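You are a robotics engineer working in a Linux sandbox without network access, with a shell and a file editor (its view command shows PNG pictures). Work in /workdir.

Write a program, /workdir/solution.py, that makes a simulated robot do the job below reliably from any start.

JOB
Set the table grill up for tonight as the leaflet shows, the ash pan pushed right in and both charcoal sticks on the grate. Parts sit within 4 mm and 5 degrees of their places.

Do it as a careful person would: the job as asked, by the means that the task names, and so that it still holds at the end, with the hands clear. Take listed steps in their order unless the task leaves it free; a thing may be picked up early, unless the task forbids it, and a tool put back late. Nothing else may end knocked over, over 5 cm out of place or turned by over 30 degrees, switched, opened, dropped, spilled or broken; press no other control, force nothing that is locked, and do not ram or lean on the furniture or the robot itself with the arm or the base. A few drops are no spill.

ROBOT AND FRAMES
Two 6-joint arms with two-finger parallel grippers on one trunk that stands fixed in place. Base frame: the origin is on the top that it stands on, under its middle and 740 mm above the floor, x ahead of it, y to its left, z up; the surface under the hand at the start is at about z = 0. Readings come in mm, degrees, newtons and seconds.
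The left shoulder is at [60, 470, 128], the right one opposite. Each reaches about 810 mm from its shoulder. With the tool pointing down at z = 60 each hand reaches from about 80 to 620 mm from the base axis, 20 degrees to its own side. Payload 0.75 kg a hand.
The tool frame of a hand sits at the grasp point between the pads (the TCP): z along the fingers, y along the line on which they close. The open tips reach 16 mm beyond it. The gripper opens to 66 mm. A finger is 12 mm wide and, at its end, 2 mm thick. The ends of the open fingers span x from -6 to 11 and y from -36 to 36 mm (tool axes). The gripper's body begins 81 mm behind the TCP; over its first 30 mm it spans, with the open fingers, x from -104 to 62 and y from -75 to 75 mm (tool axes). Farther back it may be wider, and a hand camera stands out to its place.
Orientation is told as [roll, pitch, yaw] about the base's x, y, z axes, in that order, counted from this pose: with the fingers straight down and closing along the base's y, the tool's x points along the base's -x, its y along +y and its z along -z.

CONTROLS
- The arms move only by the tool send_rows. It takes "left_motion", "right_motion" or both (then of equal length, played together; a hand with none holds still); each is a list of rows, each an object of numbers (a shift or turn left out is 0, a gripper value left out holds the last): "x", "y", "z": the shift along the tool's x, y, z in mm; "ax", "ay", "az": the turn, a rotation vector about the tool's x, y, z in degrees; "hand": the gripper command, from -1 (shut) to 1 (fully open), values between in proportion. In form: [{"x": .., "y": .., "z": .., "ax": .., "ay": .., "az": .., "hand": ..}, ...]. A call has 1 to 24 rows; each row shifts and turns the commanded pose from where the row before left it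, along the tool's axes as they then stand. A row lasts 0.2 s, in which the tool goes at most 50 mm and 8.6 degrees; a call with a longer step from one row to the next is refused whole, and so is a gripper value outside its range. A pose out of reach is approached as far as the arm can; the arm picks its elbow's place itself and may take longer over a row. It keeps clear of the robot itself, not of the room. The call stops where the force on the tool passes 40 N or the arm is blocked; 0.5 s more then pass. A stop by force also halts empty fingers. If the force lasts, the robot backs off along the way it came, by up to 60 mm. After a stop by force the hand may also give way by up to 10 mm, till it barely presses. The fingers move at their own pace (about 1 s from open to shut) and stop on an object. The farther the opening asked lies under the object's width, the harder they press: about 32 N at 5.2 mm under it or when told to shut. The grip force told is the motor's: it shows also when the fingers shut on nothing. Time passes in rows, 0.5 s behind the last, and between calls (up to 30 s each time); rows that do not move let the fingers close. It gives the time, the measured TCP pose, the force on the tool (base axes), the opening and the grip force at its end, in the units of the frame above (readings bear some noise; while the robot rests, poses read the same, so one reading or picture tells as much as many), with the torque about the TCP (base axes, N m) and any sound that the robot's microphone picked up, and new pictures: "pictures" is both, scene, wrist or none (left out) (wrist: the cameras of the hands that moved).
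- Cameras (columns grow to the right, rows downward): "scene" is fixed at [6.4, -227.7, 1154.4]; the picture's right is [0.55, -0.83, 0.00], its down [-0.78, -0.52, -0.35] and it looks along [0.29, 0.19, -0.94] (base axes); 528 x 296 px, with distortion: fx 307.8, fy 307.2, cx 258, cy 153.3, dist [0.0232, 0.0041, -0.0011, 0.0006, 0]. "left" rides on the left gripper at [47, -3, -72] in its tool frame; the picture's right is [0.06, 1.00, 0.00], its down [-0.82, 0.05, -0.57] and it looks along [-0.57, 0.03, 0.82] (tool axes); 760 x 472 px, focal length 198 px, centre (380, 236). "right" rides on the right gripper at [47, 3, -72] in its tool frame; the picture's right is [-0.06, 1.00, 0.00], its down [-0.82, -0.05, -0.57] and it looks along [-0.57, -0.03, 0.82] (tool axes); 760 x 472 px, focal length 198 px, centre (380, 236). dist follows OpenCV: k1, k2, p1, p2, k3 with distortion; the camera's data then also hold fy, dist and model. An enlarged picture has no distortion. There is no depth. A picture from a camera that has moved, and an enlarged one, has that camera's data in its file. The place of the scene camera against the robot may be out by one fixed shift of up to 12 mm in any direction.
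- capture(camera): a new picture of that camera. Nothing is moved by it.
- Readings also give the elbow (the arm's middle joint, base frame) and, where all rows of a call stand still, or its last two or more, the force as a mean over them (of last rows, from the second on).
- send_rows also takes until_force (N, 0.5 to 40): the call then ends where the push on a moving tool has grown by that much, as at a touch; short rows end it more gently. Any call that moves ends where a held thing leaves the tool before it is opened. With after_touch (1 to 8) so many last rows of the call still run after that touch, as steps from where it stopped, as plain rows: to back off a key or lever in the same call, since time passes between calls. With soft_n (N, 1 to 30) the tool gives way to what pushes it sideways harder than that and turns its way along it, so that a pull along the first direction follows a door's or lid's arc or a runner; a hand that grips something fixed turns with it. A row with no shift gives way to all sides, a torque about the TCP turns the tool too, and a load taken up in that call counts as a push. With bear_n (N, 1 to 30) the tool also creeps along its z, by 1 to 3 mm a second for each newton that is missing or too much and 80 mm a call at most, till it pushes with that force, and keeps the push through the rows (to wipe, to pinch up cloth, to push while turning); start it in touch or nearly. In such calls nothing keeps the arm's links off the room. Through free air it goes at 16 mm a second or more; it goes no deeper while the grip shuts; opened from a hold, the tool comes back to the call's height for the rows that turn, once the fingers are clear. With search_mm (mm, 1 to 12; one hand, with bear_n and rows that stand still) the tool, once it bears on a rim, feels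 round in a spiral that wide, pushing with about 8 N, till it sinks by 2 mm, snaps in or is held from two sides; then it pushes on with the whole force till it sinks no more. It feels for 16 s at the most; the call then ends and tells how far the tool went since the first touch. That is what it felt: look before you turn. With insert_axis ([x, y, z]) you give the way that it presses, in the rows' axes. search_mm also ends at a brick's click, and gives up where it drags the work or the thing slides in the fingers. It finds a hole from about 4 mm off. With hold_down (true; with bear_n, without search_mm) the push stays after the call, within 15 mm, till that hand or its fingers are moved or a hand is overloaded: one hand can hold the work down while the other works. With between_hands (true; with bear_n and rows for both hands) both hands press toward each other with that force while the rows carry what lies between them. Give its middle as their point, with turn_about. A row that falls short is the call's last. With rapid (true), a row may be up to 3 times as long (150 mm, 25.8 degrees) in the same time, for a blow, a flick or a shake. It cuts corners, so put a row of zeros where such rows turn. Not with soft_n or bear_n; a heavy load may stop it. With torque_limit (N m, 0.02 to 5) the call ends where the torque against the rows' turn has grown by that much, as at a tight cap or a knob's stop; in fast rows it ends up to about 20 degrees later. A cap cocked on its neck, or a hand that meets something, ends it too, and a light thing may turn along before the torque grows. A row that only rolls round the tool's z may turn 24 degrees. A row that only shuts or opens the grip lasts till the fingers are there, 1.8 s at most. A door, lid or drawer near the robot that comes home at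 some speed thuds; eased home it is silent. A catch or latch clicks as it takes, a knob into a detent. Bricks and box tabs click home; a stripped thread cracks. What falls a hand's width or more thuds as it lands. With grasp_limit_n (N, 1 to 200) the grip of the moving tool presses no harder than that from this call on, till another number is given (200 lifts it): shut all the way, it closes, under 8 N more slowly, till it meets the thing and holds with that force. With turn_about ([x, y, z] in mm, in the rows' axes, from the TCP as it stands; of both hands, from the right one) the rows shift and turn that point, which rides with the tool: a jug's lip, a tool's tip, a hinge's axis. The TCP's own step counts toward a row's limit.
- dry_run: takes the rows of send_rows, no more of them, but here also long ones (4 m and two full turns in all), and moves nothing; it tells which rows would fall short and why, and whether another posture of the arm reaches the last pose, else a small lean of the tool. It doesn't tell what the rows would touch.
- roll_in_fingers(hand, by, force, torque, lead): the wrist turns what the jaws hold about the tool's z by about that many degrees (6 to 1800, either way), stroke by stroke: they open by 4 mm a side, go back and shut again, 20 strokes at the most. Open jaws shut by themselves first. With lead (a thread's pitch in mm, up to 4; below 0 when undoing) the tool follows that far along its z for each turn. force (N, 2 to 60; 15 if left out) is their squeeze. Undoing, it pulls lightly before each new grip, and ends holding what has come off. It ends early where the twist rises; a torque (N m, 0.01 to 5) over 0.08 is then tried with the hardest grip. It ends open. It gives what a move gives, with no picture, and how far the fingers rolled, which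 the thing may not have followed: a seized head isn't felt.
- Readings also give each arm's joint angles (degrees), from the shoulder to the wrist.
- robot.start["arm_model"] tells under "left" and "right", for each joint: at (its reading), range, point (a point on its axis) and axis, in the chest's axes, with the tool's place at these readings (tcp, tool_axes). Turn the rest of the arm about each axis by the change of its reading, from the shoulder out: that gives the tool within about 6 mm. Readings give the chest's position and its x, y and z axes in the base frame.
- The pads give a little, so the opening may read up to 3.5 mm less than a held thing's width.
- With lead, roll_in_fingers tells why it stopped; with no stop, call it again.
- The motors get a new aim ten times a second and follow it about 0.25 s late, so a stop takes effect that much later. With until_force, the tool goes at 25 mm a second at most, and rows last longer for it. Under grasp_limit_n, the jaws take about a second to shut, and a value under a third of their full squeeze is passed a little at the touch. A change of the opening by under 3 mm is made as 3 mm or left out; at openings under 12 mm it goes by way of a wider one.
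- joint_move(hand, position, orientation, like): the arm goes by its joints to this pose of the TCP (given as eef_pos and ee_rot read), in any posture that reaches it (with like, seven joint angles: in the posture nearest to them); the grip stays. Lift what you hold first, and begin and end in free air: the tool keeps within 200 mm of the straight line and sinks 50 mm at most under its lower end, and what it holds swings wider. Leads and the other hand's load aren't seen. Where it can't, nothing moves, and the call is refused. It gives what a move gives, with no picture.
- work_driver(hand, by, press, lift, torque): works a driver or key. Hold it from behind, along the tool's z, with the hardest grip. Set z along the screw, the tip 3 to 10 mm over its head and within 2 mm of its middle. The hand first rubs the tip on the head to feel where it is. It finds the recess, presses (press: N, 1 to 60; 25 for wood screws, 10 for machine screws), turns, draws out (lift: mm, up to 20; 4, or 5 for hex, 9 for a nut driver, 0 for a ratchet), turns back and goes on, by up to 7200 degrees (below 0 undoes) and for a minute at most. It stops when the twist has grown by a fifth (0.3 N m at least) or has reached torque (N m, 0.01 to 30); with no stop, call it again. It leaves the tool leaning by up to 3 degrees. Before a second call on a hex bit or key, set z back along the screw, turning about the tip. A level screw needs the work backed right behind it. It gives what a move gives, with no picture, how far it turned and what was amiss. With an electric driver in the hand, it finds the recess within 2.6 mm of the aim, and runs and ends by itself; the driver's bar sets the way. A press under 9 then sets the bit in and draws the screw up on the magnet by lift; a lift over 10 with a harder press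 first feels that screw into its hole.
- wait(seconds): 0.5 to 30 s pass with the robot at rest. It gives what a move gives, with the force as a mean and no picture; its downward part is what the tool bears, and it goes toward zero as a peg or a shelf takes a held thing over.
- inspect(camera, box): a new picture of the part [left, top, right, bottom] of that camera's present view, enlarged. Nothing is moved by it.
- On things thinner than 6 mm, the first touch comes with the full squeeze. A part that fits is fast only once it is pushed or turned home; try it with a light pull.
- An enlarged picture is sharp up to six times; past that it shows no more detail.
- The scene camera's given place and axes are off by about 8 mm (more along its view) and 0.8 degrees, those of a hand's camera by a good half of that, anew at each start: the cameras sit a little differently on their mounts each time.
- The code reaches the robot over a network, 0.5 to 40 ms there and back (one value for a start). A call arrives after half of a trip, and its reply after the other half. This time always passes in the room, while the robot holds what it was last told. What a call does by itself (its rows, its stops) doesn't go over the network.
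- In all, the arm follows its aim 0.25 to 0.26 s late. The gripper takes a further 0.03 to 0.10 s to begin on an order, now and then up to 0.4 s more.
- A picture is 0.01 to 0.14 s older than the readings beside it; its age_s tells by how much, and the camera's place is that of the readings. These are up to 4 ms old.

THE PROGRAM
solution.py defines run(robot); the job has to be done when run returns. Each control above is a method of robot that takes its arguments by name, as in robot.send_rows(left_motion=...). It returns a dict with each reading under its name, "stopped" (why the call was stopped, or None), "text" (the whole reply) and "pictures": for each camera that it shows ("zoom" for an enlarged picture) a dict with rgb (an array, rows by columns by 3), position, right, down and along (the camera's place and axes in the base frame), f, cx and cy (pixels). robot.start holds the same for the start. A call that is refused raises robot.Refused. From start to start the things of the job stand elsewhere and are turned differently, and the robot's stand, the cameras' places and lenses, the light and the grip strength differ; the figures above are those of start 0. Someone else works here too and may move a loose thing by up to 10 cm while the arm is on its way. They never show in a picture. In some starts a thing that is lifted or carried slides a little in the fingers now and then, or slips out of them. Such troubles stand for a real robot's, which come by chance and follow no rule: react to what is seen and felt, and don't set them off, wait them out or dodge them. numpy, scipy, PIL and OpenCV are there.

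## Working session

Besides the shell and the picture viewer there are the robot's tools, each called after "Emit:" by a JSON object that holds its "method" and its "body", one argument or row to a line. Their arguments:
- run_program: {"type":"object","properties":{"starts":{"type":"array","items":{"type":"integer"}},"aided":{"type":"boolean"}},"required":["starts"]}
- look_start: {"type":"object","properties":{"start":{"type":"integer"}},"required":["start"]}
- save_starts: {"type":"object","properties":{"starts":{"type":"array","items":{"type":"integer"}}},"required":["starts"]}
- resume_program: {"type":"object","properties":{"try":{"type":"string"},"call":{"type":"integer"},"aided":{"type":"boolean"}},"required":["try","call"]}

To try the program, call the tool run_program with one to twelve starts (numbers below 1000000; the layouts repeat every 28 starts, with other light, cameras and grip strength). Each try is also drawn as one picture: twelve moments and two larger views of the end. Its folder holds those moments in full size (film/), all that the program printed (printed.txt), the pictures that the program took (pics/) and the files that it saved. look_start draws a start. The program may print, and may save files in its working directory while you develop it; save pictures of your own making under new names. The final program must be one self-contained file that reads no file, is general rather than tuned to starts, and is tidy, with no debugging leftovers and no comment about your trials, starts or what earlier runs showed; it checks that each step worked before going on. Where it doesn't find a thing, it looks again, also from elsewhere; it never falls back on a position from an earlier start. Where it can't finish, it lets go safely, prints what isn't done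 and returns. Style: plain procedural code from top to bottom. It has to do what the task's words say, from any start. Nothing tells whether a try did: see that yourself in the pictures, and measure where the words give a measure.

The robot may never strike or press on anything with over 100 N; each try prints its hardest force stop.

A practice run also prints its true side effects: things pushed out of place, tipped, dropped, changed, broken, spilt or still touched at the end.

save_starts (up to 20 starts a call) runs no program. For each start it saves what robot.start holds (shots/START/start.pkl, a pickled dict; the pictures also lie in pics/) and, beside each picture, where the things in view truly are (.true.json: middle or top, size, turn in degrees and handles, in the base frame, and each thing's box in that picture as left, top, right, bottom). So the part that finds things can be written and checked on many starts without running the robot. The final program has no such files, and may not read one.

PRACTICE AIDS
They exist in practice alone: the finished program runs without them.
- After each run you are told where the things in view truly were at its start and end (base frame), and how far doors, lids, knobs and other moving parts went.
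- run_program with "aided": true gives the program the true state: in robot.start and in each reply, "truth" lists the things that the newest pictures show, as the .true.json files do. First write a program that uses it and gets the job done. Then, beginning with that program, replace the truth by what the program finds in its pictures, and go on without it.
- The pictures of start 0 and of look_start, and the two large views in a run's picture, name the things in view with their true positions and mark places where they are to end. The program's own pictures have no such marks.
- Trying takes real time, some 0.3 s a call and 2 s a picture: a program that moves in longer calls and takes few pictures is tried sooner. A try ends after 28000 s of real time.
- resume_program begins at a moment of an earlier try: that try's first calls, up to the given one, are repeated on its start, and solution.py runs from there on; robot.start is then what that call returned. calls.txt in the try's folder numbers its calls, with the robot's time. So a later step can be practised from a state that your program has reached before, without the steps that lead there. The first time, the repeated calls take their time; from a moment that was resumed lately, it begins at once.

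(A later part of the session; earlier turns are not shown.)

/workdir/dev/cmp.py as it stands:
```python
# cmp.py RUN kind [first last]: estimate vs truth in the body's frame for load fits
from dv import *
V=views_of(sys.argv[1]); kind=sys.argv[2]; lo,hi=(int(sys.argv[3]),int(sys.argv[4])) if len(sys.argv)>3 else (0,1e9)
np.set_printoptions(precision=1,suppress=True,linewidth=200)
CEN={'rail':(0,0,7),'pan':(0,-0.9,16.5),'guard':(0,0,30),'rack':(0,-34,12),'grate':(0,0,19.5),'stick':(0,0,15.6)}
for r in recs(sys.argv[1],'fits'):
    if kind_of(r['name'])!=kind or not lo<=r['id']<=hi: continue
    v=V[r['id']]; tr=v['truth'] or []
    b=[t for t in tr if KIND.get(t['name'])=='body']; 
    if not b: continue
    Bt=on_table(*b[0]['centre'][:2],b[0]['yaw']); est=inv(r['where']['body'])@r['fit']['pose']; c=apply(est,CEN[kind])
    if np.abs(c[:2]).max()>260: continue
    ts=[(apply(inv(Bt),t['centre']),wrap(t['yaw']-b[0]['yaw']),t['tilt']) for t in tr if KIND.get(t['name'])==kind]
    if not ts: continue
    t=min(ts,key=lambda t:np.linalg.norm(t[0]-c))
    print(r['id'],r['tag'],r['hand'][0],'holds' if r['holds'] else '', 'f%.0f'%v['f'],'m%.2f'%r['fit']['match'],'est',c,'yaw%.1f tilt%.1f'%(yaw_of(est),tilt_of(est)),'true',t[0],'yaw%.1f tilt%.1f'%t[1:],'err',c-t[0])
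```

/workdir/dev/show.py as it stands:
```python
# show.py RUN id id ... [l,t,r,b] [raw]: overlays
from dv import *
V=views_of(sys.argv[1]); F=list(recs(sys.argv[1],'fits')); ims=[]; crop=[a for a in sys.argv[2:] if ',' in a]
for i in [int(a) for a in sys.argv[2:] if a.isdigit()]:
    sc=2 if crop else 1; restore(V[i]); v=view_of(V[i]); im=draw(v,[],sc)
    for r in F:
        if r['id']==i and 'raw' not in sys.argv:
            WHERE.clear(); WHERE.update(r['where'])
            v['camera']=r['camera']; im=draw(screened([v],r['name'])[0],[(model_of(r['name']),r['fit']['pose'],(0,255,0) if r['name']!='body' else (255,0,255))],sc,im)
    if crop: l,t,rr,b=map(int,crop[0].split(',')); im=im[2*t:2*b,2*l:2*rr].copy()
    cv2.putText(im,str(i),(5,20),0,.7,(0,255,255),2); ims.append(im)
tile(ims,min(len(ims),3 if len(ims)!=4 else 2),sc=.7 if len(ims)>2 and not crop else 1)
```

Emit:
{"method": "run_program", "body": {
  "starts": [118,126,129,131,135,138,143,148],
  "aided": true
}}

```text
start 118: the program ran to its end; ended at 970 s after 602 calls; force stops 0; side effects: none; picture: runs/025_start118/film.png
truly, at the start (base frame, mm): table grill body middle [213.0, 34.0, 73.0], turned 155.0 degrees; ash pan middle [117.0, -298.0, 17.0], turned -103.0 degrees; fire grate middle [465.0, 270.0, 20.0], turned -92.0 degrees; charcoal stick middle [275.0, -195.0, 16.0], turned -111.0 degrees; steel rail middle [369.0, -244.0, 7.0], turned 102.0 degrees; charcoal stick middle [439.0, -429.0, 16.0], turned 111.0 degrees; steel rail middle [480.0, -159.0, 7.0], turned -64.0 degrees; wind guard middle [617.0, -254.0, 30.0], turned -96.0 degrees; grill rack middle [242.0, 278.0, 12.0], turned -173.0 degrees; leaflet middle [667.0, 283.0, 133.0], turned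 -90.0 degrees
truly, at the end (base frame, mm): table grill body middle [213.0, 33.0, 73.0], turned 154.0 degrees; ash pan middle [228.0, 61.0, 45.0], turned 154.0 degrees; fire grate middle [212.0, 33.0, 78.0], turned 154.0 degrees; charcoal stick middle [264.0, 8.0, 82.0], turned -26.0 degrees; steel rail middle [198.0, -1.0, 124.0], turned -26.0 degrees; charcoal stick middle [163.0, 58.0, 82.0], turned 154.0 degrees; steel rail middle [231.0, 67.0, 124.0], turned -26.0 degrees; wind guard middle [194.0, -5.0, 155.0], turned 154.0 degrees; grill rack middle [227.0, 61.0, 131.0], turned 154.0 degrees
Trying again: the pan did not go in.
The grill is set up.

start 126: the program ran to its end; ended at 1053 s after 576 calls; force stops 0; side effects: none; picture: runs/025_start126/film.png
truly, at the start (base frame, mm): table grill body middle [385.0, 172.0, 73.0], turned -91.0 degrees; ash pan middle [213.0, -144.0, 17.0], turned -92.0 degrees; fire grate middle [355.0, 471.0, 20.0], turned -103.0 degrees; charcoal stick middle [236.0, 15.0, 16.0], turned -77.0 degrees; steel rail middle [336.0, -152.0, 7.0], turned -96.0 degrees; charcoal stick middle [170.0, -320.0, 16.0], turned 33.0 degrees; steel rail middle [612.0, 99.0, 7.0], turned -146.0 degrees; wind guard middle [421.0, -122.0, 30.0], turned -91.0 degrees; grill rack middle [142.0, 210.0, 12.0], turned -5.0 degrees
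truly, at the end (base frame, mm): table grill body middle [385.0, 172.0, 73.0], turned -91.0 degrees; ash pan middle [354.0, 172.0, 45.0], turned -91.0 degrees; fire grate middle [386.0, 172.0, 78.0], turned -91.0 degrees; charcoal stick middle [387.0, 227.0, 82.0], turned 89.0 degrees; steel rail middle [349.0, 172.0, 124.0], turned -91.0 degrees; charcoal stick middle [385.0, 115.0, 82.0], turned -91.0 degrees; steel rail middle [423.0, 170.0, 124.0], turned 89.0 degrees; wind guard middle [429.0, 171.0, 155.0], turned -91.0 degrees; grill rack middle [353.0, 171.0, 131.0], turned -91.0 degrees; leaflet middle [616.0, 566.0, 133.0], turned -92.0 degrees
Trying again: the pan is not where it should be.
Trying again: the left hand did not get to the rail 2.
Trying again: the body is not where it should be.
The grill is set up.

start 129: the program ran to its end; ended at 834 s after 485 calls; force stops 0; side effects: none; picture: runs/025_start129/film.png
truly, at the start (base frame, mm): table grill body middle [603.0, 203.0, 73.0], turned -154.0 degrees; ash pan middle [222.0, -98.0, 17.0], turned -77.0 degrees; fire grate middle [457.0, 484.0, 20.0], turned -69.0 degrees; charcoal stick middle [253.0, 16.0, 16.0], turned -87.0 degrees; steel rail middle [374.0, 196.0, 7.0], turned -98.0 degrees; charcoal stick middle [432.0, -264.0, 16.0], turned -117.0 degrees; steel rail middle [466.0, -52.0, 7.0], turned -86.0 degrees; wind guard middle [590.0, -95.0, 30.0], turned -88.0 degrees; grill rack middle [172.0, 180.0, 12.0], turned -81.0 degrees
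truly, at the end (base frame, mm): table grill body middle [507.0, 233.0, 73.0], turned -150.0 degrees; ash pan middle [492.0, 261.0, 45.0], turned -150.0 degrees; fire grate middle [508.0, 233.0, 78.0], turned -150.0 degrees; charcoal stick middle [459.0, 205.0, 82.0], turned 30.0 degrees; steel rail middle [490.0, 265.0, 124.0], turned -150.0 degrees; charcoal stick middle [558.0, 260.0, 82.0], turned 30.0 degrees; steel rail middle [526.0, 201.0, 124.0], turned 30.0 degrees; wind guard middle [529.0, 196.0, 155.0], turned -150.0 degrees; grill rack middle [492.0, 262.0, 131.0], turned -150.0 degrees
The grill is set up.

start 131: the program ran to its end; ended at 904 s after 527 calls; force stops 0; side effects: none; picture: runs/025_start131/film.png
truly, at the start (base frame, mm): table grill body middle [389.0, -56.0, 73.0], turned -21.0 degrees; ash pan middle [285.0, -424.0, 17.0], turned -88.0 degrees; fire grate middle [468.0, 195.0, 20.0], turned -81.0 degrees; charcoal stick middle [279.0, -244.0, 16.0], turned 144.0 degrees; steel rail middle [641.0, -284.0, 7.0], turned 93.0 degrees; charcoal stick middle [527.0, -589.0, 16.0], turned -26.0 degrees; steel rail middle [421.0, -371.0, 7.0], turned 76.0 degrees; wind guard middle [550.0, -349.0, 30.0], turned -89.0 degrees; grill rack middle [206.0, 250.0, 12.0], turned -139.0 degrees
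truly, at the end (base frame, mm): table grill body middle [389.0, -56.0, 73.0], turned -21.0 degrees; ash pan middle [377.0, -85.0, 45.0], turned -21.0 degrees; fire grate middle [388.0, -56.0, 78.0], turned 159.0 degrees; charcoal stick middle [336.0, -36.0, 82.0], turned 159.0 degrees; steel rail middle [375.0, -90.0, 124.0], turned -21.0 degrees; charcoal stick middle [441.0, -75.0, 82.0], turned -21.0 degrees; steel rail middle [401.0, -22.0, 124.0], turned -21.0 degrees; wind guard middle [404.0, -16.0, 155.0], turned -21.0 degrees; grill rack middle [375.0, -87.0, 131.0], turned -21.0 degrees
The grill is set up.

start 135: the program crashed; ended at 1905 s after 961 calls; force stops 0; side effects: konro rack is still touched; picture: runs/025_start135/film.png
truly, at the start (base frame, mm): table grill body middle [220.0, -21.0, 73.0], turned 23.0 degrees; ash pan middle [240.0, -403.0, 17.0], turned -100.0 degrees; fire grate middle [481.0, 227.0, 20.0], turned -87.0 degrees; charcoal stick middle [246.0, -281.0, 16.0], turned -68.0 degrees; steel rail middle [607.0, -118.0, 7.0], turned -37.0 degrees; charcoal stick middle [200.0, -550.0, 16.0], turned 14.0 degrees; steel rail middle [413.0, -273.0, 7.0], turned -88.0 degrees; wind guard middle [626.0, -372.0, 30.0], turned -106.0 degrees; grill rack middle [222.0, 281.0, 12.0], turned 171.0 degrees; leaflet middle [669.0, 272.0, 133.0], turned -88.0 degrees
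truly, at the end (base frame, mm): table grill body middle [220.0, -21.0, 73.0], turned 23.0 degrees; ash pan middle [234.0, -50.0, 45.0], turned 23.0 degrees; fire grate middle [221.0, -20.0, 78.0], turned -157.0 degrees; charcoal stick middle [169.0, -44.0, 82.0], turned 24.0 degrees; steel rail middle [235.0, -55.0, 124.0], turned -157.0 degrees; charcoal stick middle [273.0, 2.0, 82.0], turned -156.0 degrees; steel rail middle [204.0, 13.0, 124.0], turned -157.0 degrees; wind guard middle [202.0, 18.0, 155.0], turned 23.0 degrees; grill rack middle [143.0, 165.0, 67.0], turned -55.0 degrees
Trying again: the body is not where it should be.
Trying again: the body is not where it should be.
Trying again: the body is not where it should be.
Trying again: the body is not where it should be.
Trying again: the body is not where it should be.
Trying again: the body is not where it should be.
Trying again: the body is not where it should be.
Trying again: the body is not where it should be.
dev time cap

start 138: the program ran to its end; ended at 1229 s after 750 calls; force stops 0; side effects: none; picture: runs/025_start138/film.png
truly, at the start (base frame, mm): table grill body middle [374.0, -89.0, 73.0], turned -28.0 degrees; ash pan middle [274.0, -395.0, 17.0], turned -93.0 degrees; fire grate middle [467.0, 227.0, 20.0], turned -104.0 degrees; charcoal stick middle [379.0, -270.0, 16.0], turned 91.0 degrees; steel rail middle [471.0, -385.0, 7.0], turned -88.0 degrees; charcoal stick middle [335.0, -501.0, 16.0], turned 80.0 degrees; steel rail middle [611.0, -131.0, 7.0], turned 112.0 degrees; wind guard middle [545.0, -385.0, 30.0], turned -93.0 degrees; grill rack middle [258.0, 261.0, 12.0], turned -2.0 degrees; leaflet middle [667.0, 279.0, 133.0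], turned -88.0 degrees
truly, at the end (base frame, mm): table grill body middle [374.0, -89.0, 73.0], turned -28.0 degrees; ash pan middle [358.0, -116.0, 45.0], turned -28.0 degrees; fire grate middle [374.0, -89.0, 78.0], turned 152.0 degrees; charcoal stick middle [423.0, -116.0, 82.0], turned 152.0 degrees; steel rail middle [392.0, -56.0, 124.0], turned 152.0 degrees; charcoal stick middle [324.0, -61.0, 82.0], turned 152.0 degrees; steel rail middle [356.0, -122.0, 124.0], turned 152.0 degrees; wind guard middle [394.0, -50.0, 155.0], turned -28.0 degrees; grill rack middle [358.0, -118.0, 131.0], turned -29.0 degrees
Trying again: the stick 2 is not where it should be.
Trying again: the rack does not sit as it should.
The grill is set up.

start 143: the program crashed; ended at 1903 s after 1010 calls; force stops 0; side effects: none; picture: runs/025_start143/film.png
truly, at the start (base frame, mm): table grill body middle [499.0, 115.0, 73.0], turned 177.0 degrees; ash pan middle [171.0, -251.0, 17.0], turned -100.0 degrees; fire grate middle [462.0, 334.0, 20.0], turned -93.0 degrees; charcoal stick middle [279.0, -132.0, 16.0], turned 99.0 degrees; steel rail middle [258.0, 26.0, 7.0], turned -55.0 degrees; charcoal stick middle [271.0, -432.0, 16.0], turned 22.0 degrees; steel rail middle [415.0, -267.0, 7.0], turned -86.0 degrees; wind guard middle [552.0, -189.0, 30.0], turned -78.0 degrees; grill rack middle [277.0, 346.0, 12.0], turned -5.0 degrees; leaflet middle [629.0, 430.0, 133.0], turned -90.0 degrees
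truly, at the end (base frame, mm): table grill body middle [372.0, 24.0, 73.0], turned 167.0 degrees; ash pan middle [380.0, 54.0, 45.0], turned 167.0 degrees; fire grate middle [374.0, 23.0, 78.0], turned 167.0 degrees; charcoal stick middle [319.0, 36.0, 82.0], turned 167.0 degrees; steel rail middle [380.0, 60.0, 124.0], turned -13.0 degrees; charcoal stick middle [427.0, 11.0, 82.0], turned -13.0 degrees; steel rail middle [365.0, -12.0, 124.0], turned 167.0 degrees; wind guard middle [362.0, -18.0, 155.0], turned 167.0 degrees; grill rack middle [382.0, 246.0, 12.0], turned 171.0 degrees
Trying again: the right hand did not get to the body.
Trying again: the body was not gripped.
Trying again: the body was not gripped.
Trying again: the right arm was stopped in row 5 (right hand): the held thing left the tool.
Trying again: the guard is not where it should be.
Trying again: the body is not where it should be.
Trying again: the body is not where it should be.
Trying again: the body is not where it should be.
Trying again: the body is not where it should be.
dev time cap

start 148: the program crashed; ended at 1917 s after 1008 calls; force stops 0; side effects: konro rack is still touched; picture: runs/025_start148/film.png
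truly, at the start (base frame, mm): table grill body middle [409.0, 6.0, 73.0], turned 117.0 degrees; ash pan middle [-35.0, -232.0, 17.0], turned 19.0 degrees; fire grate middle [412.0, 292.0, 20.0], turned -90.0 degrees; charcoal stick middle [153.0, -139.0, 16.0], turned -116.0 degrees; steel rail middle [259.0, -159.0, 7.0], turned -88.0 degrees; charcoal stick middle [223.0, -444.0, 16.0], turned 102.0 degrees; steel rail middle [367.0, -281.0, 7.0], turned -96.0 degrees; wind guard middle [466.0, -292.0, 30.0], turned -80.0 degrees; grill rack middle [240.0, 276.0, 12.0], turned 179.0 degrees; leaflet middle [576.0, 396.0, 133.0], turned -90.0 degrees
truly, at the end (base frame, mm): table grill body middle [278.0, -16.0, 73.0], turned 142.0 degrees; ash pan middle [297.0, 10.0, 45.0], turned 142.0 degrees; fire grate middle [276.0, -16.0, 78.0], turned 142.0 degrees; charcoal stick middle [322.0, -51.0, 82.0], turned -38.0 degrees; steel rail middle [301.0, 14.0, 124.0], turned -38.0 degrees; charcoal stick middle [233.0, 20.0, 82.0], turned -38.0 degrees; steel rail middle [255.0, -45.0, 124.0], turned 142.0 degrees; wind guard middle [251.0, -50.0, 155.0], turned 142.0 degrees; grill rack middle [282.0, 224.0, 67.0], turned 174.0 degrees; leaflet middle [576.0, 396.0, 133.0], turned -90.0 degrees
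Trying again: the body is not where it should be.
Trying again: the body is not where it should be.
Trying again: the body is not where it should be.
Trying again: the body is not where it should be.
Trying again: the body is not where it should be.
Trying again: the body is not where it should be.
Trying again: the body is not where it should be.
Trying again: the body is not where it should be.
dev time cap
```

```bash
cd /workdir/runs; for s in 135 143 148; do echo == $s; grep -n -B7 "TROUBLE the body is not" 025_start$s/log.txt | head -26 | cut -c1-150; done; echo == 126;  grep -n -B5 "TROUBLE" 025_start126/log.txt | cut -c1-150
```

```text
== 135
309-438 t763 ease [ 0.5 -0.2 -0.1  0.  -0.1  0. ] [ 0.9 -1.6  5. ]
310-439 t764 ease [ 1.4  0.3 -0.9 -0.1  0.   0. ] [ 1.5 -1.9  4.7]
311-440 t765 observe rack #121 0.66/0.46/346 [ 0.2  0.   0.3 -0.3 -0.2 -0. ]
312-441 t766 shut rack [1.4 0.3 0.2] 26.8
313-444 t770 load rack #122 0.65/0.50/332 [ 0.2  0.1  0.3 -0.1 -0.   0. ]
314-447 t781 load rack #123 0.70/0.60/334 [-0.4  0.3 -1.2  0.4  0.2  0.1]
315-447 t781 observe body #123 0.00/0.00/0 [0. 0. 0. 0. 0. 0.]
316:447 t781 TROUBLE the body is not where it should be
--
352-499 t912 ease [-0.5  0.1  0.2  0.  -0.1  0.1] [ 0.4 -2.   5.1]
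353-500 t914 ease [ 0.1  0.2  0.   0.  -0.1  0.1] [ 0.1 -2.5  4.7]
354-501 t915 observe rack #142 0.64/0.55/343 [-0.5 -0.6 -0.9  0.   0.3  0. ]
355-502 t916 shut rack [0.5 0.8 0.6] 26.8
356-505 t919 load rack #143 0.66/0.60/332 [-0.4  0.1  0.3  0.2  0.3  0.1]
357-508 t928 load rack #144 0.69/0.49/327 [ 0.1  0.7 -0.1  0.6  0.1 -0.2]
358-508 t928 observe body #144 0.00/0.00/0 [0. 0. 0. 0. 0. 0.]
359:508 t928 TROUBLE the body is not where it should be
--
387-555 t1040 ease [ 0.9 -0.  -0.6 -0.1 -0.1  0.2] [ 0.8 -2.2  4.7]
388-556 t1041 ease [ 0.4  0.3 -0.9  0.1 -0.2  0.1] [ 1.8 -1.7  4.4]
389-557 t1042 observe rack #161 0.63/0.47/342 [-0.1 -1.1 -0.6  0.1  0.4 -0.2]
390-559 t1044 shut rack [-0.2 -0.7  0.8] 26.8
391-562 t1047 load rack #162 0.62/0.46/324 [ 0.  -0.   0.1 -0.   0.  -0.1]
392-565 t1058 load rack #163 0.69/0.45/319 [-0.2  0.4  0.1 -0.1 -0.2 -0.1]
393-565 t1058 observe body #163 0.00/0.00/0 [0. 0. 0. 0. 0. 0.]
394:565 t1058 TROUBLE the body is not where it should be
== 143
525-783 t1432 ease [-0.1  0.1  1.  -0.2 -0.  -0.2] [ 0.6 -1.7  3.9]
526-784 t1433 ease [-0.4 -0.5  0.4 -0.1 -0.2 -0.4] [ 1.5 -1.3  4.9]
527-785 t1434 observe rack #221 0.62/0.45/396 [ 0.4  0.  -0.1 -0.1  0.2  0.1]
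528-786 t1435 shut rack [-0.3  0.6 -0.6] 26.8
529-789 t1439 load rack #222 0.64/0.58/388 [ 0.1 -0.2  0.2  0.3  0.1 -0.1]
530-792 t1450 load rack #223 0.62/0.56/421 [-0.3  1.6 -2.3  5.6 -0.2  0.2]
531-792 t1450 observe body #223 0.00/0.00/0 [0. 0. 0. 0. 0. 0.]
532:792 t1450 TROUBLE the body is not where it should be
--
560-840 t1565 ease [-0.3 -0.7  0.8  0.1  0.1  0.3] [ 1.4 -0.5  4.6]
561-841 t1567 ease [0.8 0.3 0.2 0.  0.2 0.3] [ 1.9 -1.5  3.9]
562-842 t1568 observe rack #240 0.63/0.40/373 [-0.2 -0.2 -0.1 -0.2 -0.5 -0.1]
563-844 t1569 shut rack [ 1.   0.6 -1.1] 26.8
564-847 t1573 load rack #241 0.68/0.61/397 [-0.8  0.3 -2.3 -0.3  1.2  0.1]
565-850 t1581 load rack #242 0.61/0.50/397 [-0.1 -0.1  0.   0.2 -0.  -0. ]
566-850 t1581 observe body #242 0.00/0.00/0 [0. 0. 0. 0. 0. 0.]
567:850 t1581 TROUBLE the body is not where it should be
--
595-892 t1680 ease [ 1.1 -0.4  0.   0.  -0.   0.1] [ 1.8 -1.1  4.2]
596-893 t1681 ease [ 0.7 -0.2  0.1 -0.1  0.1  0. ] [ 1.8 -0.2  3.8]
597-894 t1682 observe rack #259 0.61/0.55/379 [-0.4  0.1 -1.4 -0.2  0.   0.1]
598-895 t1683 shut rack [ 1.2 -0.4  1. ] 26.8
599-898 t1686 load rack #260 0.64/0.54/390 [-0.2 -0.1 -0.1 -0.1 -0.   0.1]
600-901 t1695 load rack #261 0.62/0.54/390 [-0.1 -0.1  0.1  0.2  0.1 -0.3]
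601-901 t1695 observe body #261 0.00/0.00/0 [0. 0. 0. 0. 0. 0.]
602:901 t1695 TROUBLE the body is not where it should be
== 148
22-63 t184 ease [ 0.7 -0.3 -0.7  0.  -0.3  0.2] [0.1 1.4 5.2]
23-68 t189 observe rail 2 #22 0.91/0.90/107 [-3.8  0.2 -1.1 -0.   0.  -0.4]
24-72 t201 observe body #23 0.89/0.78/235 [-0.1  0.2 -0.2  0.   0.   0. ]
25-74 t204 observe body #24 0.85/0.68/179 [ 0.2  0.2 -0.   0.  -0.  -0. ]
26-75 t205 ease [ 0.6 -1.7  1.7 -0.1 -0.1 -0.2] [ 1.3 -2.6  3.7]
27-76 t206 ease [ 2.2 -0.6  1.4 -0.2 -0.   0.2] [-0.6  2.1  2.9]
28-77 t207 observe body #25 0.82/0.14/147 [-0.   0.1  0.   0.1 -0.  -0. ]
29:77 t207 TROUBLE the body is not where it should be
--
409-579 t1010 ease [ 0.5 -1.1 -1.5  0.3 -0.1 -0.1] [1.6 0.6 4.4]
410-580 t1012 ease [ 0.2 -1.1 -1.4  0.4 -0.1 -0.1] [ 0.8 -0.9  5.7]
411-581 t1013 observe rack #159 0.64/0.44/325 [-0.3 -0.2  0.3  0.1  0.2 -0.1]
412-582 t1014 shut rack [ 0.9 -0.8  1. ] 26.8
413-585 t1017 load rack #160 0.68/0.60/313 [-0.8  0.  -2.1 -0.6  0.8  0.1]
414-588 t1027 load rack #161 0.62/0.51/322 [-0.1 -0.1 -0.1  0.5 -0.1 -0.1]
415-588 t1027 observe body #161 0.00/0.00/0 [0. 0. 0. 0. 0. 0.]
416:588 t1027 TROUBLE the body is not where it should be
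--
448-640 t1150 ease [ 0.4 -1.1 -0.7  0.1 -0.3  0.2] [ 2.  -1.1  4.5]
449-641 t1152 ease [ 0.8 -1.4 -0.7  0.2  0.   0.1] [2.3 0.1 5.2]
450-642 t1153 observe rack #179 0.63/0.47/323 [-0.1 -0.2  0.1 -0.   0.3 -0.2]
451-643 t1154 shut rack [ 1.4 -0.1 -0.2] 26.8
452-646 t1157 load rack #180 0.62/0.44/312 [ 0.1  0.   0.   0.2  0.1 -0.2]
453-649 t1168 load rack #181 0.62/0.42/314 [ 0.1 -0.1  0.1 -0.1 -0.  -0. ]
454-649 t1168 observe body #181 0.00/0.00/0 [0. 0. 0. 0. 0. 0.]
455:649 t1168 TROUBLE the body is not where it should be
== 126
6-43 t111 found stick 1 [(np.float64(1.77), array([233.,  17.])), (np.float64(1.61), array([ 168., -317.])), (np.float64(1.6), array([233.,  17.]))]
7-43 t111 found stick 2 [(np.float64(1.61), array([ 168., -317.])), (np.float64(1.42), array([ 168., -317.])), (np.float64(1.4), array([ 170., -316.])
8-43 t111 found guard [(np.float64(1.39), array([ 417., -119.])), (np.float64(1.33), array([ 417., -119.])), (np.float64(1.33), array([ 417., -120.]))
9-43 t111 plan pan left [ 0.2  0.2 -1. ]
10-46 t149 observe pan #17 0.36/0.15/252 [ 9.6  2.6  0.4  0.1  0.2 -2.7]
11:46 t149 TROUBLE the pan is not where it should be
--
212-308 t602 observe rail 2 #91 0.92/0.85/160 [-0.3 -0.1  0.5 -0.2 -0.   0.1]
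213-312 t605 ease [-3.5  2.7 -1.2  0.4  0.5  0. ] [-20.5  11.7  -0.4]
214-313 t607 ease [ -5.3   2.5 -13.6   1.2   1.5  -0.2] [ 9.  -3.5 16. ]
215-314 t608 ease [ -4.5   1.6 -13.4   1.    1.1  -0.3] [-3.8  2.7 12.2]
216-315 t609 ease [ -5.3   2.7 -13.3   1.2   1.3  -0.3] [10.8 -5.5 16.2]
217:315 t609 TROUBLE the left hand did not get to the rail 2
--
343-466 t864 observe rack #141 0.71/0.49/362 [-0.2 -0.  -0.2 -0.1 -0.  -0. ]
344-467 t865 shut rack [ 0.  -0.3 -0.7] 26.8
345-470 t869 load rack #142 0.71/0.54/353 [-0.1  0.1 -0.1  0.1  0.2 -0.1]
346-473 t878 load rack #143 0.75/0.70/353 [-0.1 -0.2  0.1  0.   0.2  0.1]
347-473 t878 observe body #143 0.00/0.00/0 [0. 0. 0. 0. 0. 0.]
348:473 t878 TROUBLE the body is not where it should be
```

```bash
cd /workdir/runs; echo == 143; grep -n -B9 "TROUBLE the \(right hand did\|body was\)" 025_start143/log.txt | cut -c1-150; grep -n "tow plan" 025_start143/log.txt; echo == 126; sed -n 200,217p 025_start126/log.txt | cut -c1-150;  echo == 138; grep -n -B28 "TROUBLE the rack" 025_start138/log.txt | grep -v ease | cut -c1-150
```

```text
== 143
47-109 t261 ease [-1.5 -0.7 -7.4 -0.1  0.5  0.1] [ 0.5  1.4 16.1]
48-110 t262 ease [-1.6 -0.7 -7.4 -0.1  0.6  0.1] [ 2.8  3.4 16.4]
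49-115 t267 observe guard #32 0.92/0.88/239 [-0.5 -1.3  0.3  0.4  0.1 -0.3]
50-117 t273 observe body #33 0.91/0.86/299 [ 1.  -1.2  0.6 -0.   0.1 -0.1]
51-119 t275 observe body #34 0.84/0.76/275 [ 0.4  0.3 -0.   0.1 -0.   0. ]
52-121 t277 ease [ 1.4  0.2 -1.3 -0.4  0.1 -0.2] [0.9 2.3 4.6]
53-122 t279 ease [-0.3 -0.8 -6.1 -0.9  0.4  0.1] [-1.4 -3.3  4.9]
54-123 t280 ease [-0.3 -0.6 -5.8 -1.1  0.3  0.6] [ -4.5 -11.8   4.1]
55-124 t281 ease [-0.3 -0.6 -5.7 -1.1  0.3  0.6] [ -5.1 -11.7   5.5]
56:124 t281 TROUBLE the right hand did not get to the body
--
66-150 t343 observe guard #41 0.82/0.78/359 [-0.7  0.8 -1.1 -0.   0.  -0.2]
67-150 t343 observe rack #36 0.84/0.56/575 [ 1.5  1.  -1.3  0.1  0.  -0.1]
68-150 t343 tow plan 12 [480.7  98.5] -176 [360.  10.] 180
69-153 t356 observe body #45 0.91/0.88/298 [-0.2 -0.9  0.5 -0.   0.1  0.1]
70-155 t358 observe body #46 0.85/0.79/279 [0.1 0.2 0.4 0.1 0.  0. ]
71-156 t359 ease [ 0.7  0.1 -0.3 -0.2 -0.1 -0.1] [-0.1  2.4  4.1]
72-157 t361 ease [-0.6  0.2 -5.2 -0.8  0.3  0.5] [ -6.6 -15.4   5.6]
73-158 t361 observe body #47 0.86/0.79/248 [ 0.   0.1  0.1  0.  -0.1  0. ]
74-163 t366 shut body [-1.5  0.2  4.4] 25.7
75:163 t366 TROUBLE the body was not gripped
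--
85-190 t436 observe guard #54 0.83/0.81/350 [-0.5  0.1 -1.  -0.2 -0.  -0.1]
86-190 t436 observe rack #48 0.86/0.82/601 [ 0.3 -1.  -1.1  0.1 -0.1  0.2]
87-190 t436 tow plan 12 [480.7 100.2] -176 [360. -20.] 180
88-193 t449 observe body #58 0.89/0.83/300 [-0.3 -0.7  0.8  0.   0.1  0.1]
89-195 t451 observe body #59 0.86/0.80/277 [ 0.1 -0.   0.2  0.  -0.   0. ]
90-197 t454 ease [ 0.1  1.8 -1.  -0.1 -0.   0.3] [0.8 3.5 4. ]
91-198 t455 ease [-1.5  0.7 -4.9 -0.6  0.2  0.5] [-0.1  2.4  7. ]
92-199 t456 observe body #60 0.88/0.81/247 [ 0.1  0.5 -0.   0.1 -0.   0. ]
93-204 t460 shut body [-2.5 -0.5  3.7] 25.7
94:204 t460 TROUBLE the body was not gripped
9:47 t129 tow plan 12 [501.9 107.7] 177 [360.  10.] 180
34:88 t221 tow plan 12 [482.1  98.2] -176 [360.  10.] 180
68:150 t343 tow plan 12 [480.7  98.5] -176 [360.  10.] 180
87:190 t436 tow plan 12 [480.7 100.2] -176 [360. -20.] 180
106:228 t515 tow plan 17 [481.3 102.3] -177 [360.  10.] 165
130:269 t579 tow plan 7 [462.7  82.3] -172 [360.  10.] 165
143:287 t601 tow plan 12 [450.2  71.1] -179 [360.  10.] 165
156:305 t624 tow plan 12 [431.  62.] 173 [360.  10.] 165
168:323 t648 tow plan 12 [413.4  53. ] 177 [360.  10.] 165
185:350 t686 tow plan 7 [386.3  18.8] 158 [360.  10.] 165
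== 126
293 t574 observe body #86 0.94/0.90/71 [ 0.3 -0.3 -0.4 -0.   0.  -0.1]
293 t574 load rail 1 #86 0.71/0.19/104 [ 0.   0.   0.3  0.  -0.2  0.1]
294 t576 anchor body #87 0.86/0.82/646 [ 1.4 -0.  -0.9 -0.2 -0.1 -0.3]
294 t576 cross rail 1 #87 0.86/0.79/148 [-2.2  2.2  2.1 -0.1 -0.   0.1]
294 t576 merged rail 1 #87 0.86/0.79/148 [-0.3  0.  -0.2 -0.  -0.   0. ]
294 t576 down rail 1 0 [-0.5 -0.5 -0.1 -0.2 -0.  -0.3] 0.2
300 t582 observe body #88 0.95/0.93/228 [ 2.   1.   0.5  0.2 -0.   0.1]
301 t583 anchor body #89 0.86/0.82/718 [ 0.1 -0.9 -1.4 -0.4 -0.2 -0.4]
301 t583 observe rail 1 #88 0.89/0.78/298 [ 0.1 -1.  -0.  -1.9  0.   0.1]
301 t583 sits rail 1 [ 0.1 -1.   0.  -1.9  0.  -0.1] [1.1 0.4]
301 t583 aside rail 2 ('left', (0, 0), array([ 0. , -0.4, -0.9]), array([543.4, 277.4]))
306 t599 observe rail 2 #90 0.94/0.90/167 [ 1.3  0.3  0.9 -0.1 -0.1  0.3]
308 t602 observe rail 2 #91 0.92/0.85/160 [-0.3 -0.1  0.5 -0.2 -0.   0.1]
312 t605 ease [-3.5  2.7 -1.2  0.4  0.5  0. ] [-20.5  11.7  -0.4]
313 t607 ease [ -5.3   2.5 -13.6   1.2   1.5  -0.2] [ 9.  -3.5 16. ]
314 t608 ease [ -4.5   1.6 -13.4   1.    1.1  -0.3] [-3.8  2.7 12.2]
315 t609 ease [ -5.3   2.7 -13.3   1.2   1.3  -0.3] [10.8 -5.5 16.2]
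315 t609 TROUBLE the left hand did not get to the rail 2
== 138
458-609 t1017 observe body #176 0.92/0.92/39 [ 0.5  0.   2.1 -0.2 -0.1 -0. ]
459-609 t1017 load rack #176 0.68/0.55/323 [ 0.2  1.3  0.7 -0.8 -0.3 -0.1]
460-610 t1018 anchor body #177 0.86/0.84/538 [ 6.5 -0.6 -6.4 -0.1 -0.   0.3]
461-610 t1018 cross rack #177 0.76/0.21/440 [-3.  -0.4  2.4  0.5  0.2  0. ]
462-610 t1018 merged rack #177 0.76/0.21/440 [-0.1 -0.9  0.   0.4  0.2  0. ]
463-610 t1018 at rack 0 [ 0.4  1.7  1.1  0.5 -0.1  0.1] 0.1
464-614 t1022 settled rack [ 0.5  1.7  0.9  0.3 -0.3  0.1]
466-616 t1024 observe body #178 0.97/0.96/42 [ 4.2 -0.2 -4.3  0.2 -1.1  0.1]
467-616 t1024 load rack #178 0.66/0.56/322 [ 0.1  0.8 -0.1  0.2 -0.1 -0.1]
468-617 t1025 anchor body #179 0.88/0.86/529 [ 1.4 -0.4 -1.6 -0.1  1.2  0.2]
469-617 t1025 cross rack #179 0.76/0.62/407 [ 2.7 -1.  -2.9 -0.2  0.2 -0.1]
470-617 t1025 merged rack #179 0.76/0.62/407 [ 0.  -0.4 -1.4 -0.2  0.  -0. ]
471-617 t1025 down rack 0 [ 1.5 -0.   1.3  0.3 -1.1  0.3] 0.9
472-623 t1032 observe body #180 0.93/0.93/117 [ 1.3 -0.4 -0.2  0.   0.1 -0.1]
473-624 t1033 anchor body #181 0.88/0.85/555 [ 0.2  0.4 -1.4 -0.2  1.2  0.3]
474-624 t1033 observe rack #180 0.64/0.55/964 [-2.5  0.6 -2.2 -0.9 -0.3 -0.2]
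475-624 t1033 sits rack [ 2.5 -0.6  2.2  0.9  0.3  0.2] [3.2 3.6]
476-626 t1044 vantage right [ 23.  -12.2  96.5  29.2  77.9 -47.5] 0.68 [  70. -229.  331.]
477-628 t1048 anchor body #182 0.84/0.82/413 [ 0.2 -0.3 -0.2  0.   0.7 -0. ]
478-628 t1048 observe rack #180 0.65/0.42/1609 [-4.7  1.1 -1.   0.3  0.  -0.1]
479-628 t1048 sits rack [ 4.7 -1.1  1.  -0.3 -0.   0.1] [5.  1.8]
480-628 t1048 vantage right [ 12.1  -4.4  96.1  41.3  82.9 -69.7] 0.55 [ 126. -231.  295.]
481-630 t1052 anchor body #183 0.84/0.82/416 [ 0.3 -0.5  0.4  0.2  0.6 -0. ]
482-630 t1052 observe rack #180 0.66/0.43/2159 [-4.7  1.2 -1.1  0.3  0.1 -0.1]
483-630 t1052 sits rack [ 4.7 -1.2  1.1 -0.3 -0.1  0.1] [5.  1.9]
484:630 t1052 TROUBLE the rack does not sit as it should
```

```bash
cd /workdir/runs; grep -n -B75 "TROUBLE the pan" 025_start118/log.txt | grep -v "observe body" | cut -c1-130 | head -60
```

```text
92-143 t301 ease [ 1.  -1.2  0.3  0.2  0.  -0.3] [-5.5  7.3 -0.8]
93-144 t303 ease [ 0.4  1.  -0.8 -0.2  0.3  0.3] [-5.9  9.  -2.4]
95-145 t303 load pan #40 0.75/0.71/53 [ 1.4 -1.9  2.7  1.2 -1.  -1. ]
96-145 t303 at pan 0 [-1.6  1.2 -3.5 -0.9  0.8  1.3] 3.1
97-148 t306 settled pan [ 0.7  0.7 -0.1  0.1 -0.1 -0. ]
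98-149 t307 ease [-3.6 -4.7 -1.6 -0.1  0.2  0. ] [-7.4 18.4  5.3]
99-150 t308 ease [-3.7 -4.8 -1.5 -0.3  0.1 -0. ] [-6.2 19.3  4.2]
100-151 t309 ease [-3.7 -4.8 -1.4 -0.3  0.  -0. ] [-7.7 19.1  5. ]
102-152 t310 load pan #41 0.68/0.67/53 [-0.1  0.1 -0.2 -0.1 -0.   0. ]
103-152 t310 down pan 0 [ 1.3  1.9  1.   0.7  0.2 -0.1] 1.8
105-154 t312 load pan #42 0.72/0.62/48 [ 0.6  0.5  3.9  3.2 -0.6 -0.3]
106-155 t313 settled pan [ 0.2  0.6 -1.5 -0.   0.2 -0. ]
107-156 t314 ease [-5.5 -7.6 -0.7 -0.3  0.1  0.1] [-7.9 22.7  7.9]
108-157 t315 ease [-5.7 -7.5 -0.7 -0.4  0.1  0.1] [-6.8 22.7  8.5]
109-158 t316 ease [-5.8 -7.5 -0.6 -0.4  0.2  0.1] [-8.3 26.   7.8]
111-159 t317 load pan #43 0.56/0.50/50 [ 0.   0.   0.   0.  -0.  -0.1]
112-159 t317 down pan 1 [1.3 5.4 0.6 0.4 0.1 0.2] 5.4
114-161 t319 load pan #44 0.62/0.51/50 [ 0.1  0.   0.1  0.   0.  -0.1]
115-165 t322 settled pan [ 1.3 -0.1  0.9 -0.2 -0.1  0.2]
116-166 t323 ease [-7.  -7.9  1.  -0.6  0.4  0.3] [-8.  24.   3.8]
117-167 t325 ease [-7.  -7.8  1.2 -0.6  0.1  0.3] [-6.1 19.9  4.2]
118-168 t326 ease [-7.  -7.7  1.3 -0.6  0.1  0.3] [-8.6 23.7  4.6]
120-169 t326 load pan #45 0.56/0.56/51 [ 0.1 -0.  -0.1 -0.   0.  -0.1]
121-169 t326 down pan 2 [1.4 5.7 0.4 0.6 0.2 0.3] 6.0
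123-171 t328 load pan #46 0.71/0.63/51 [-0.  -0.  -0.1 -0.1 -0.1  0.1]
124-172 t329 settled pan [ 0.2 -0.4 -0.  -0.1  0.2  0.2]
125-173 t331 ease [-4.7 -7.9 -1.3 -0.4 -0.   0.3] [-7.9 23.5  8.3]
126-174 t332 ease [-5.1 -7.9 -1.2 -0.7 -0.1  0.3] [-8.8 26.4 10.4]
127-175 t333 ease [-5.5 -7.8 -1.5 -0.6 -0.1  0.3] [-6.1 22.5 12.2]
129-176 t334 load pan #47 0.55/0.51/50 [ 0.   0.1  0.2  0.1 -0.1 -0. ]
130-176 t334 down pan 3 [-0.2  5.4  0.9  0.5  0.4  0.3] 5.6
132-178 t336 load pan #48 0.62/0.51/49 [ 0.1  0.   0.2  0.1  0.  -0.1]
133-178 t336 settled pan [-0.4 -0.4  0.6  0.2 -0.3  0.2]
134-179 t338 ease [-5.6 -8.8  0.3 -0.8  0.1  0.3] [-8.8 23.7  5.2]
135-180 t339 ease [-5.9 -8.8  0.4 -1.2 -0.1  0.3] [-5.2 21.8  6.9]
136-181 t340 ease [-6.1 -8.7  0.5 -1.1 -0.2  0.3] [-7.8 22.6  5.7]
138-182 t340 load pan #49 0.62/0.57/49 [ 0.1 -0.   0.1  0.1 -0.  -0. ]
139-182 t340 down pan 4 [-1.3  6.2  1.1  0.9  0.6  0.4] 6.5
141-184 t342 load pan #50 0.62/0.54/49 [ 0.  -0.   0.1  0.1 -0.  -0. ]
142-188 t346 settled pan [ 0.9 -0.   1.1 -0.1 -0.   0.2]
143-189 t347 ease [-4.1 -9.1  0.1 -0.9 -0.1  0.5] [-11.9  29.1   9. ]
144-190 t348 ease [-4.4 -8.8  0.2 -1.1 -0.2  0.6] [-10.8  29.1   6.5]
145-191 t349 ease [-4.6 -8.5  0.2 -1.1 -0.2  0.7] [-6.4 23.   9.4]
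147-192 t350 load pan #51 0.49/0.52/51 [ 0.1 -0.  -0.  -0.   0.  -0. ]
148-192 t350 down pan 5 [1.6 6.3 0.2 0.9 0.6 0.5] 6.9
150-194 t352 load pan #52 0.67/0.61/51 [-0.1 -0.1  0.  -0.1  0.  -0. ]
151-198 t355 settled pan [ 0.6 -1.   1.3 -0.3 -0.1  0. ]
152-199 t356 ease [-8.1 -8.5 -1.3 -0.6  0.4  0.5] [-6.7 26.   4.1]
153-200 t357 ease [-8.2 -8.5 -1.2 -0.6  0.4  0.5] [-4.6 21.4  6.5]
154-201 t358 ease [-8.2 -8.4 -1.2 -0.6  0.4  0.5] [-5.  21.6  7.4]
156-202 t359 load pan #53 0.57/0.55/51 [ 0.1 -0.  -0.3 -0.1 -0.  -0. ]
157-202 t359 down pan 6 [ 1.4  6.  -4.2  0.8 -0.1  0.5] 7.4
159-204 t361 load pan #54 0.69/0.60/51 [ 0.   0.  -0.3 -0.1  0.1 -0.1]
160-208 t364 settled pan [ 0.2  1.2 -1.4  0.3 -0.  -0.3]
161-209 t366 ease [-5.5 -6.6 -4.1 -0.4  0.3  0.6] [-10.9  27.4  15.1]
162-210 t367 ease [-5.7 -6.6 -3.6 -0.5  0.1  0.6] [-5.8 20.5 18.2]
163-211 t368 ease [-5.9 -6.4 -3.4 -0.4  0.1  0.6] [-4.9 19.3 17.9]
165-212 t369 load pan #55 0.52/0.49/47 [ 1.3  0.6  2.8  2.2 -1.8 -0.6]
166-212 t369 down pan 7 [ 0.3  4.8  0.1 -1.7  1.9  1.1] 7.1
167:212 t369 TROUBLE the pan did not go in
```

```bash
cd /workdir/dev; export OMP_NUM_THREADS=1 OPENBLAS_NUM_THREADS=1; python3 cmp.py 025_start118 pan 36 46 | cut -c1-170; python3 show.py 025_start118 39 40 41 42 43 44 200,80,560,400; cp /tmp/m.png /tmp/m1.png;  python3 cmp.py 025_start138 rack 170 200 | cut -c1-170; python3 show.py 025_start138 180 181 182 183; cp /tmp/m.png /tmp/m2.png
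```

```text
36 load l holds f198 m0.76 est [   3.1 -152.5   50.8] yaw-0.0 tilt0.5 true [   3.8 -154.9   52. ] yaw-2.0 tilt1.0 err [-0.8  2.4 -1.2]
37 load l holds f198 m0.77 est [   1.4 -144.2   48.8] yaw-0.8 tilt0.4 true [   3.2 -146.4   51. ] yaw-4.0 tilt1.0 err [-1.7  2.2 -2.2]
38 load l holds f198 m0.78 est [  -2.2 -151.5   49.3] yaw-0.1 tilt0.7 true [  -1.1 -153.9   51. ] yaw-3.0 tilt1.0 err [-1.1  2.4 -1.7]
39 load l holds f198 m0.71 est [ -0.1 -97.6  47.5] yaw-0.1 tilt0.3 true [   0.4 -100.2   48. ] yaw-2.0 tilt2.0 err [-0.5  2.6 -0.5]
40 load l holds f198 m0.75 est [  1.4 -43.9  50.5] yaw-1.3 tilt1.2 true [  0.6 -43.9  48. ] yaw-2.0 tilt2.0 err [ 0.8 -0.   2.5]
41 load l holds f198 m0.68 est [ -1.3 -32.1  43.5] yaw0.1 tilt0.7 true [ -2.2 -33.   45. ] yaw-1.0 tilt0.0 err [ 0.9  1.  -1.5]
42 load l holds f198 m0.72 est [  2.5 -42.   51.9] yaw-0.3 tilt3.2 true [  1.1 -42.5  50. ] yaw-1.0 tilt1.0 err [1.5 0.6 1.9]
43 load l holds f198 m0.56 est [ -1.3 -35.7  43.9] yaw-0.2 tilt0.4 true [ -2.8 -36.6  45. ] yaw-1.0 tilt0.0 err [ 1.5  0.9 -1.1]
44 load l holds f198 m0.62 est [  3.5 -40.9  49.4] yaw0.0 tilt0.5 true [  1.6 -41.2  50. ] yaw0.0 tilt0.0 err [ 2.   0.3 -0.6]
45 load l holds f198 m0.56 est [ -1.4 -35.9  44.1] yaw-0.3 tilt0.6 true [ -2.8 -36.6  45. ] yaw-1.0 tilt0.0 err [ 1.3  0.7 -0.9]
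46 load l holds f198 m0.71 est [ -0.7 -44.7  46.8] yaw0.5 tilt0.1 true [ -2.1 -45.1  48. ] yaw0.0 tilt1.0 err [ 1.4  0.4 -1.2]
170 observe r  f198 m0.76 est [-252.5   13.     8.7] yaw-5.8 tilt1.2 true [-260.7   15.4   12. ] yaw-6.0 tilt0.0 err [ 8.2 -2.4 -3.3]
171 observe r  f198 m0.72 est [-252.6   12.9    8.8] yaw-5.8 tilt1.3 true [-260.7   15.4   12. ] yaw-6.0 tilt0.0 err [ 8.2 -2.5 -3.2]
172 observe r  f198 m0.69 est [-252.4   12.6    8.5] yaw-6.0 tilt1.3 true [-260.7   15.4   12. ] yaw-6.0 tilt0.0 err [ 8.4 -2.7 -3.5]
173 load r holds f198 m0.71 est [-251.4   12.4   63.6] yaw-5.7 tilt1.1 true [-258.9   14.1   67. ] yaw-6.0 tilt0.0 err [ 7.5 -1.7 -3.4]
174 load r holds f198 m0.72 est [  0.8 -34.2 173.2] yaw-0.1 tilt0.2 true [ -6.3 -35.1 174. ] yaw-1.0 tilt1.0 err [ 7.1  0.8 -0.8]
175 cross l  f866 m0.74 est [ -4.2 -35.6 171.2] yaw0.1 tilt1.1 true [ -6.7 -34.2 174. ] yaw0.0 tilt1.0 err [ 2.6 -1.4 -2.8]
175 merged l  f866 m0.74 est [ -1.5 -36.2 169.5] yaw0.1 tilt1.1 true [ -6.7 -34.2 174. ] yaw0.0 tilt1.0 err [ 5.2 -2.1 -4.5]
176 load r holds f198 m0.68 est [  0.5 -34.6 146.5] yaw-0.1 tilt1.0 true [ -5.  -33.2 152. ] yaw-1.0 tilt1.0 err [ 5.5 -1.4 -5.5]
177 cross l  f858 m0.76 est [ -2.4 -35.  148.6] yaw-0.1 tilt0.5 true [ -5.  -33.2 152. ] yaw-1.0 tilt1.0 err [ 2.6 -1.8 -3.4]
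177 merged l  f858 m0.76 est [ -0.4 -35.6 147.2] yaw-0.1 tilt0.5 true [ -5.  -33.2 152. ] yaw-1.0 tilt1.0 err [ 4.6 -2.3 -4.8]
178 load r holds f198 m0.66 est [ -2.1 -33.5 131.1] yaw-0.2 tilt0.9 true [ -4.1 -32.8 132. ] yaw-1.0 tilt0.0 err [ 2.  -0.7 -0.9]
179 cross l  f866 m0.76 est [  0.6 -34.4 128.3] yaw-0.3 tilt1.2 true [ -4.1 -32.8 131. ] yaw-1.0 tilt0.0 err [ 4.7 -1.7 -2.7]
179 merged l  f866 m0.76 est [ -1.4 -33.9 129.9] yaw-0.3 tilt1.2 true [ -4.1 -32.8 131. ] yaw-1.0 tilt0.0 err [ 2.7 -1.1 -1.1]
180 observe r  f198 m0.64 est [ -2.6 -33.2 129.3] yaw-0.2 tilt0.9 true [ -4.6 -31.9 131. ] yaw-1.0 tilt0.0 err [ 1.9 -1.4 -1.7]
180 observe r  f198 m0.65 est [ -4.7 -33.  129.8] yaw-0.1 tilt0.3 true [ -4.6 -31.9 131. ] yaw-1.0 tilt0.0 err [-0.2 -1.1 -1.2]
180 observe r  f198 m0.66 est [ -4.7 -32.9 129.7] yaw-0.1 tilt0.3 true [ -4.6 -31.9 131. ] yaw-1.0 tilt0.0 err [-0.2 -1.  -1.3]
192 observe r  f198 m0.87 est [ -6.6 -32.9 130.5] yaw-0.2 tilt0.8 true [ -4.6 -31.9 131. ] yaw-1.0 tilt0.0 err [-2.  -1.1 -0.5]
196 observe r  f516 m0.75 est [ -4.  -33.1 130.3] yaw-0.1 tilt0.4 true [ -4.6 -31.9 131. ] yaw-1.0 tilt0.0 err [ 0.6 -1.2 -0.7]
196 observe r  f516 m0.71 est [ -4.4 -33.4 131.1] yaw-0.1 tilt0.3 true [ -4.6 -31.9 131. ] yaw-1.0 tilt0.0 err [ 0.1 -1.5  0.1]
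196 observe r  f516 m0.70 est [ -4.4 -33.2 131.1] yaw-0.0 tilt0.4 true [ -4.6 -31.9 131. ] yaw-1.0 tilt0.0 err [ 0.2 -1.3  0.1]
199 observe r  f198 m0.76 est [ -6.2 -32.9 131.4] yaw0.1 tilt0.5 true [ -4.6 -31.9 131. ] yaw-1.0 tilt0.0 err [-1.6 -1.   0.4]
200 observe r  f198 m0.71 est [ -6.  -32.7 131.5] yaw0.1 tilt0.7 true [ -4.6 -31.9 131. ] yaw-1.0 tilt0.0 err [-1.5 -0.9  0.5]
```

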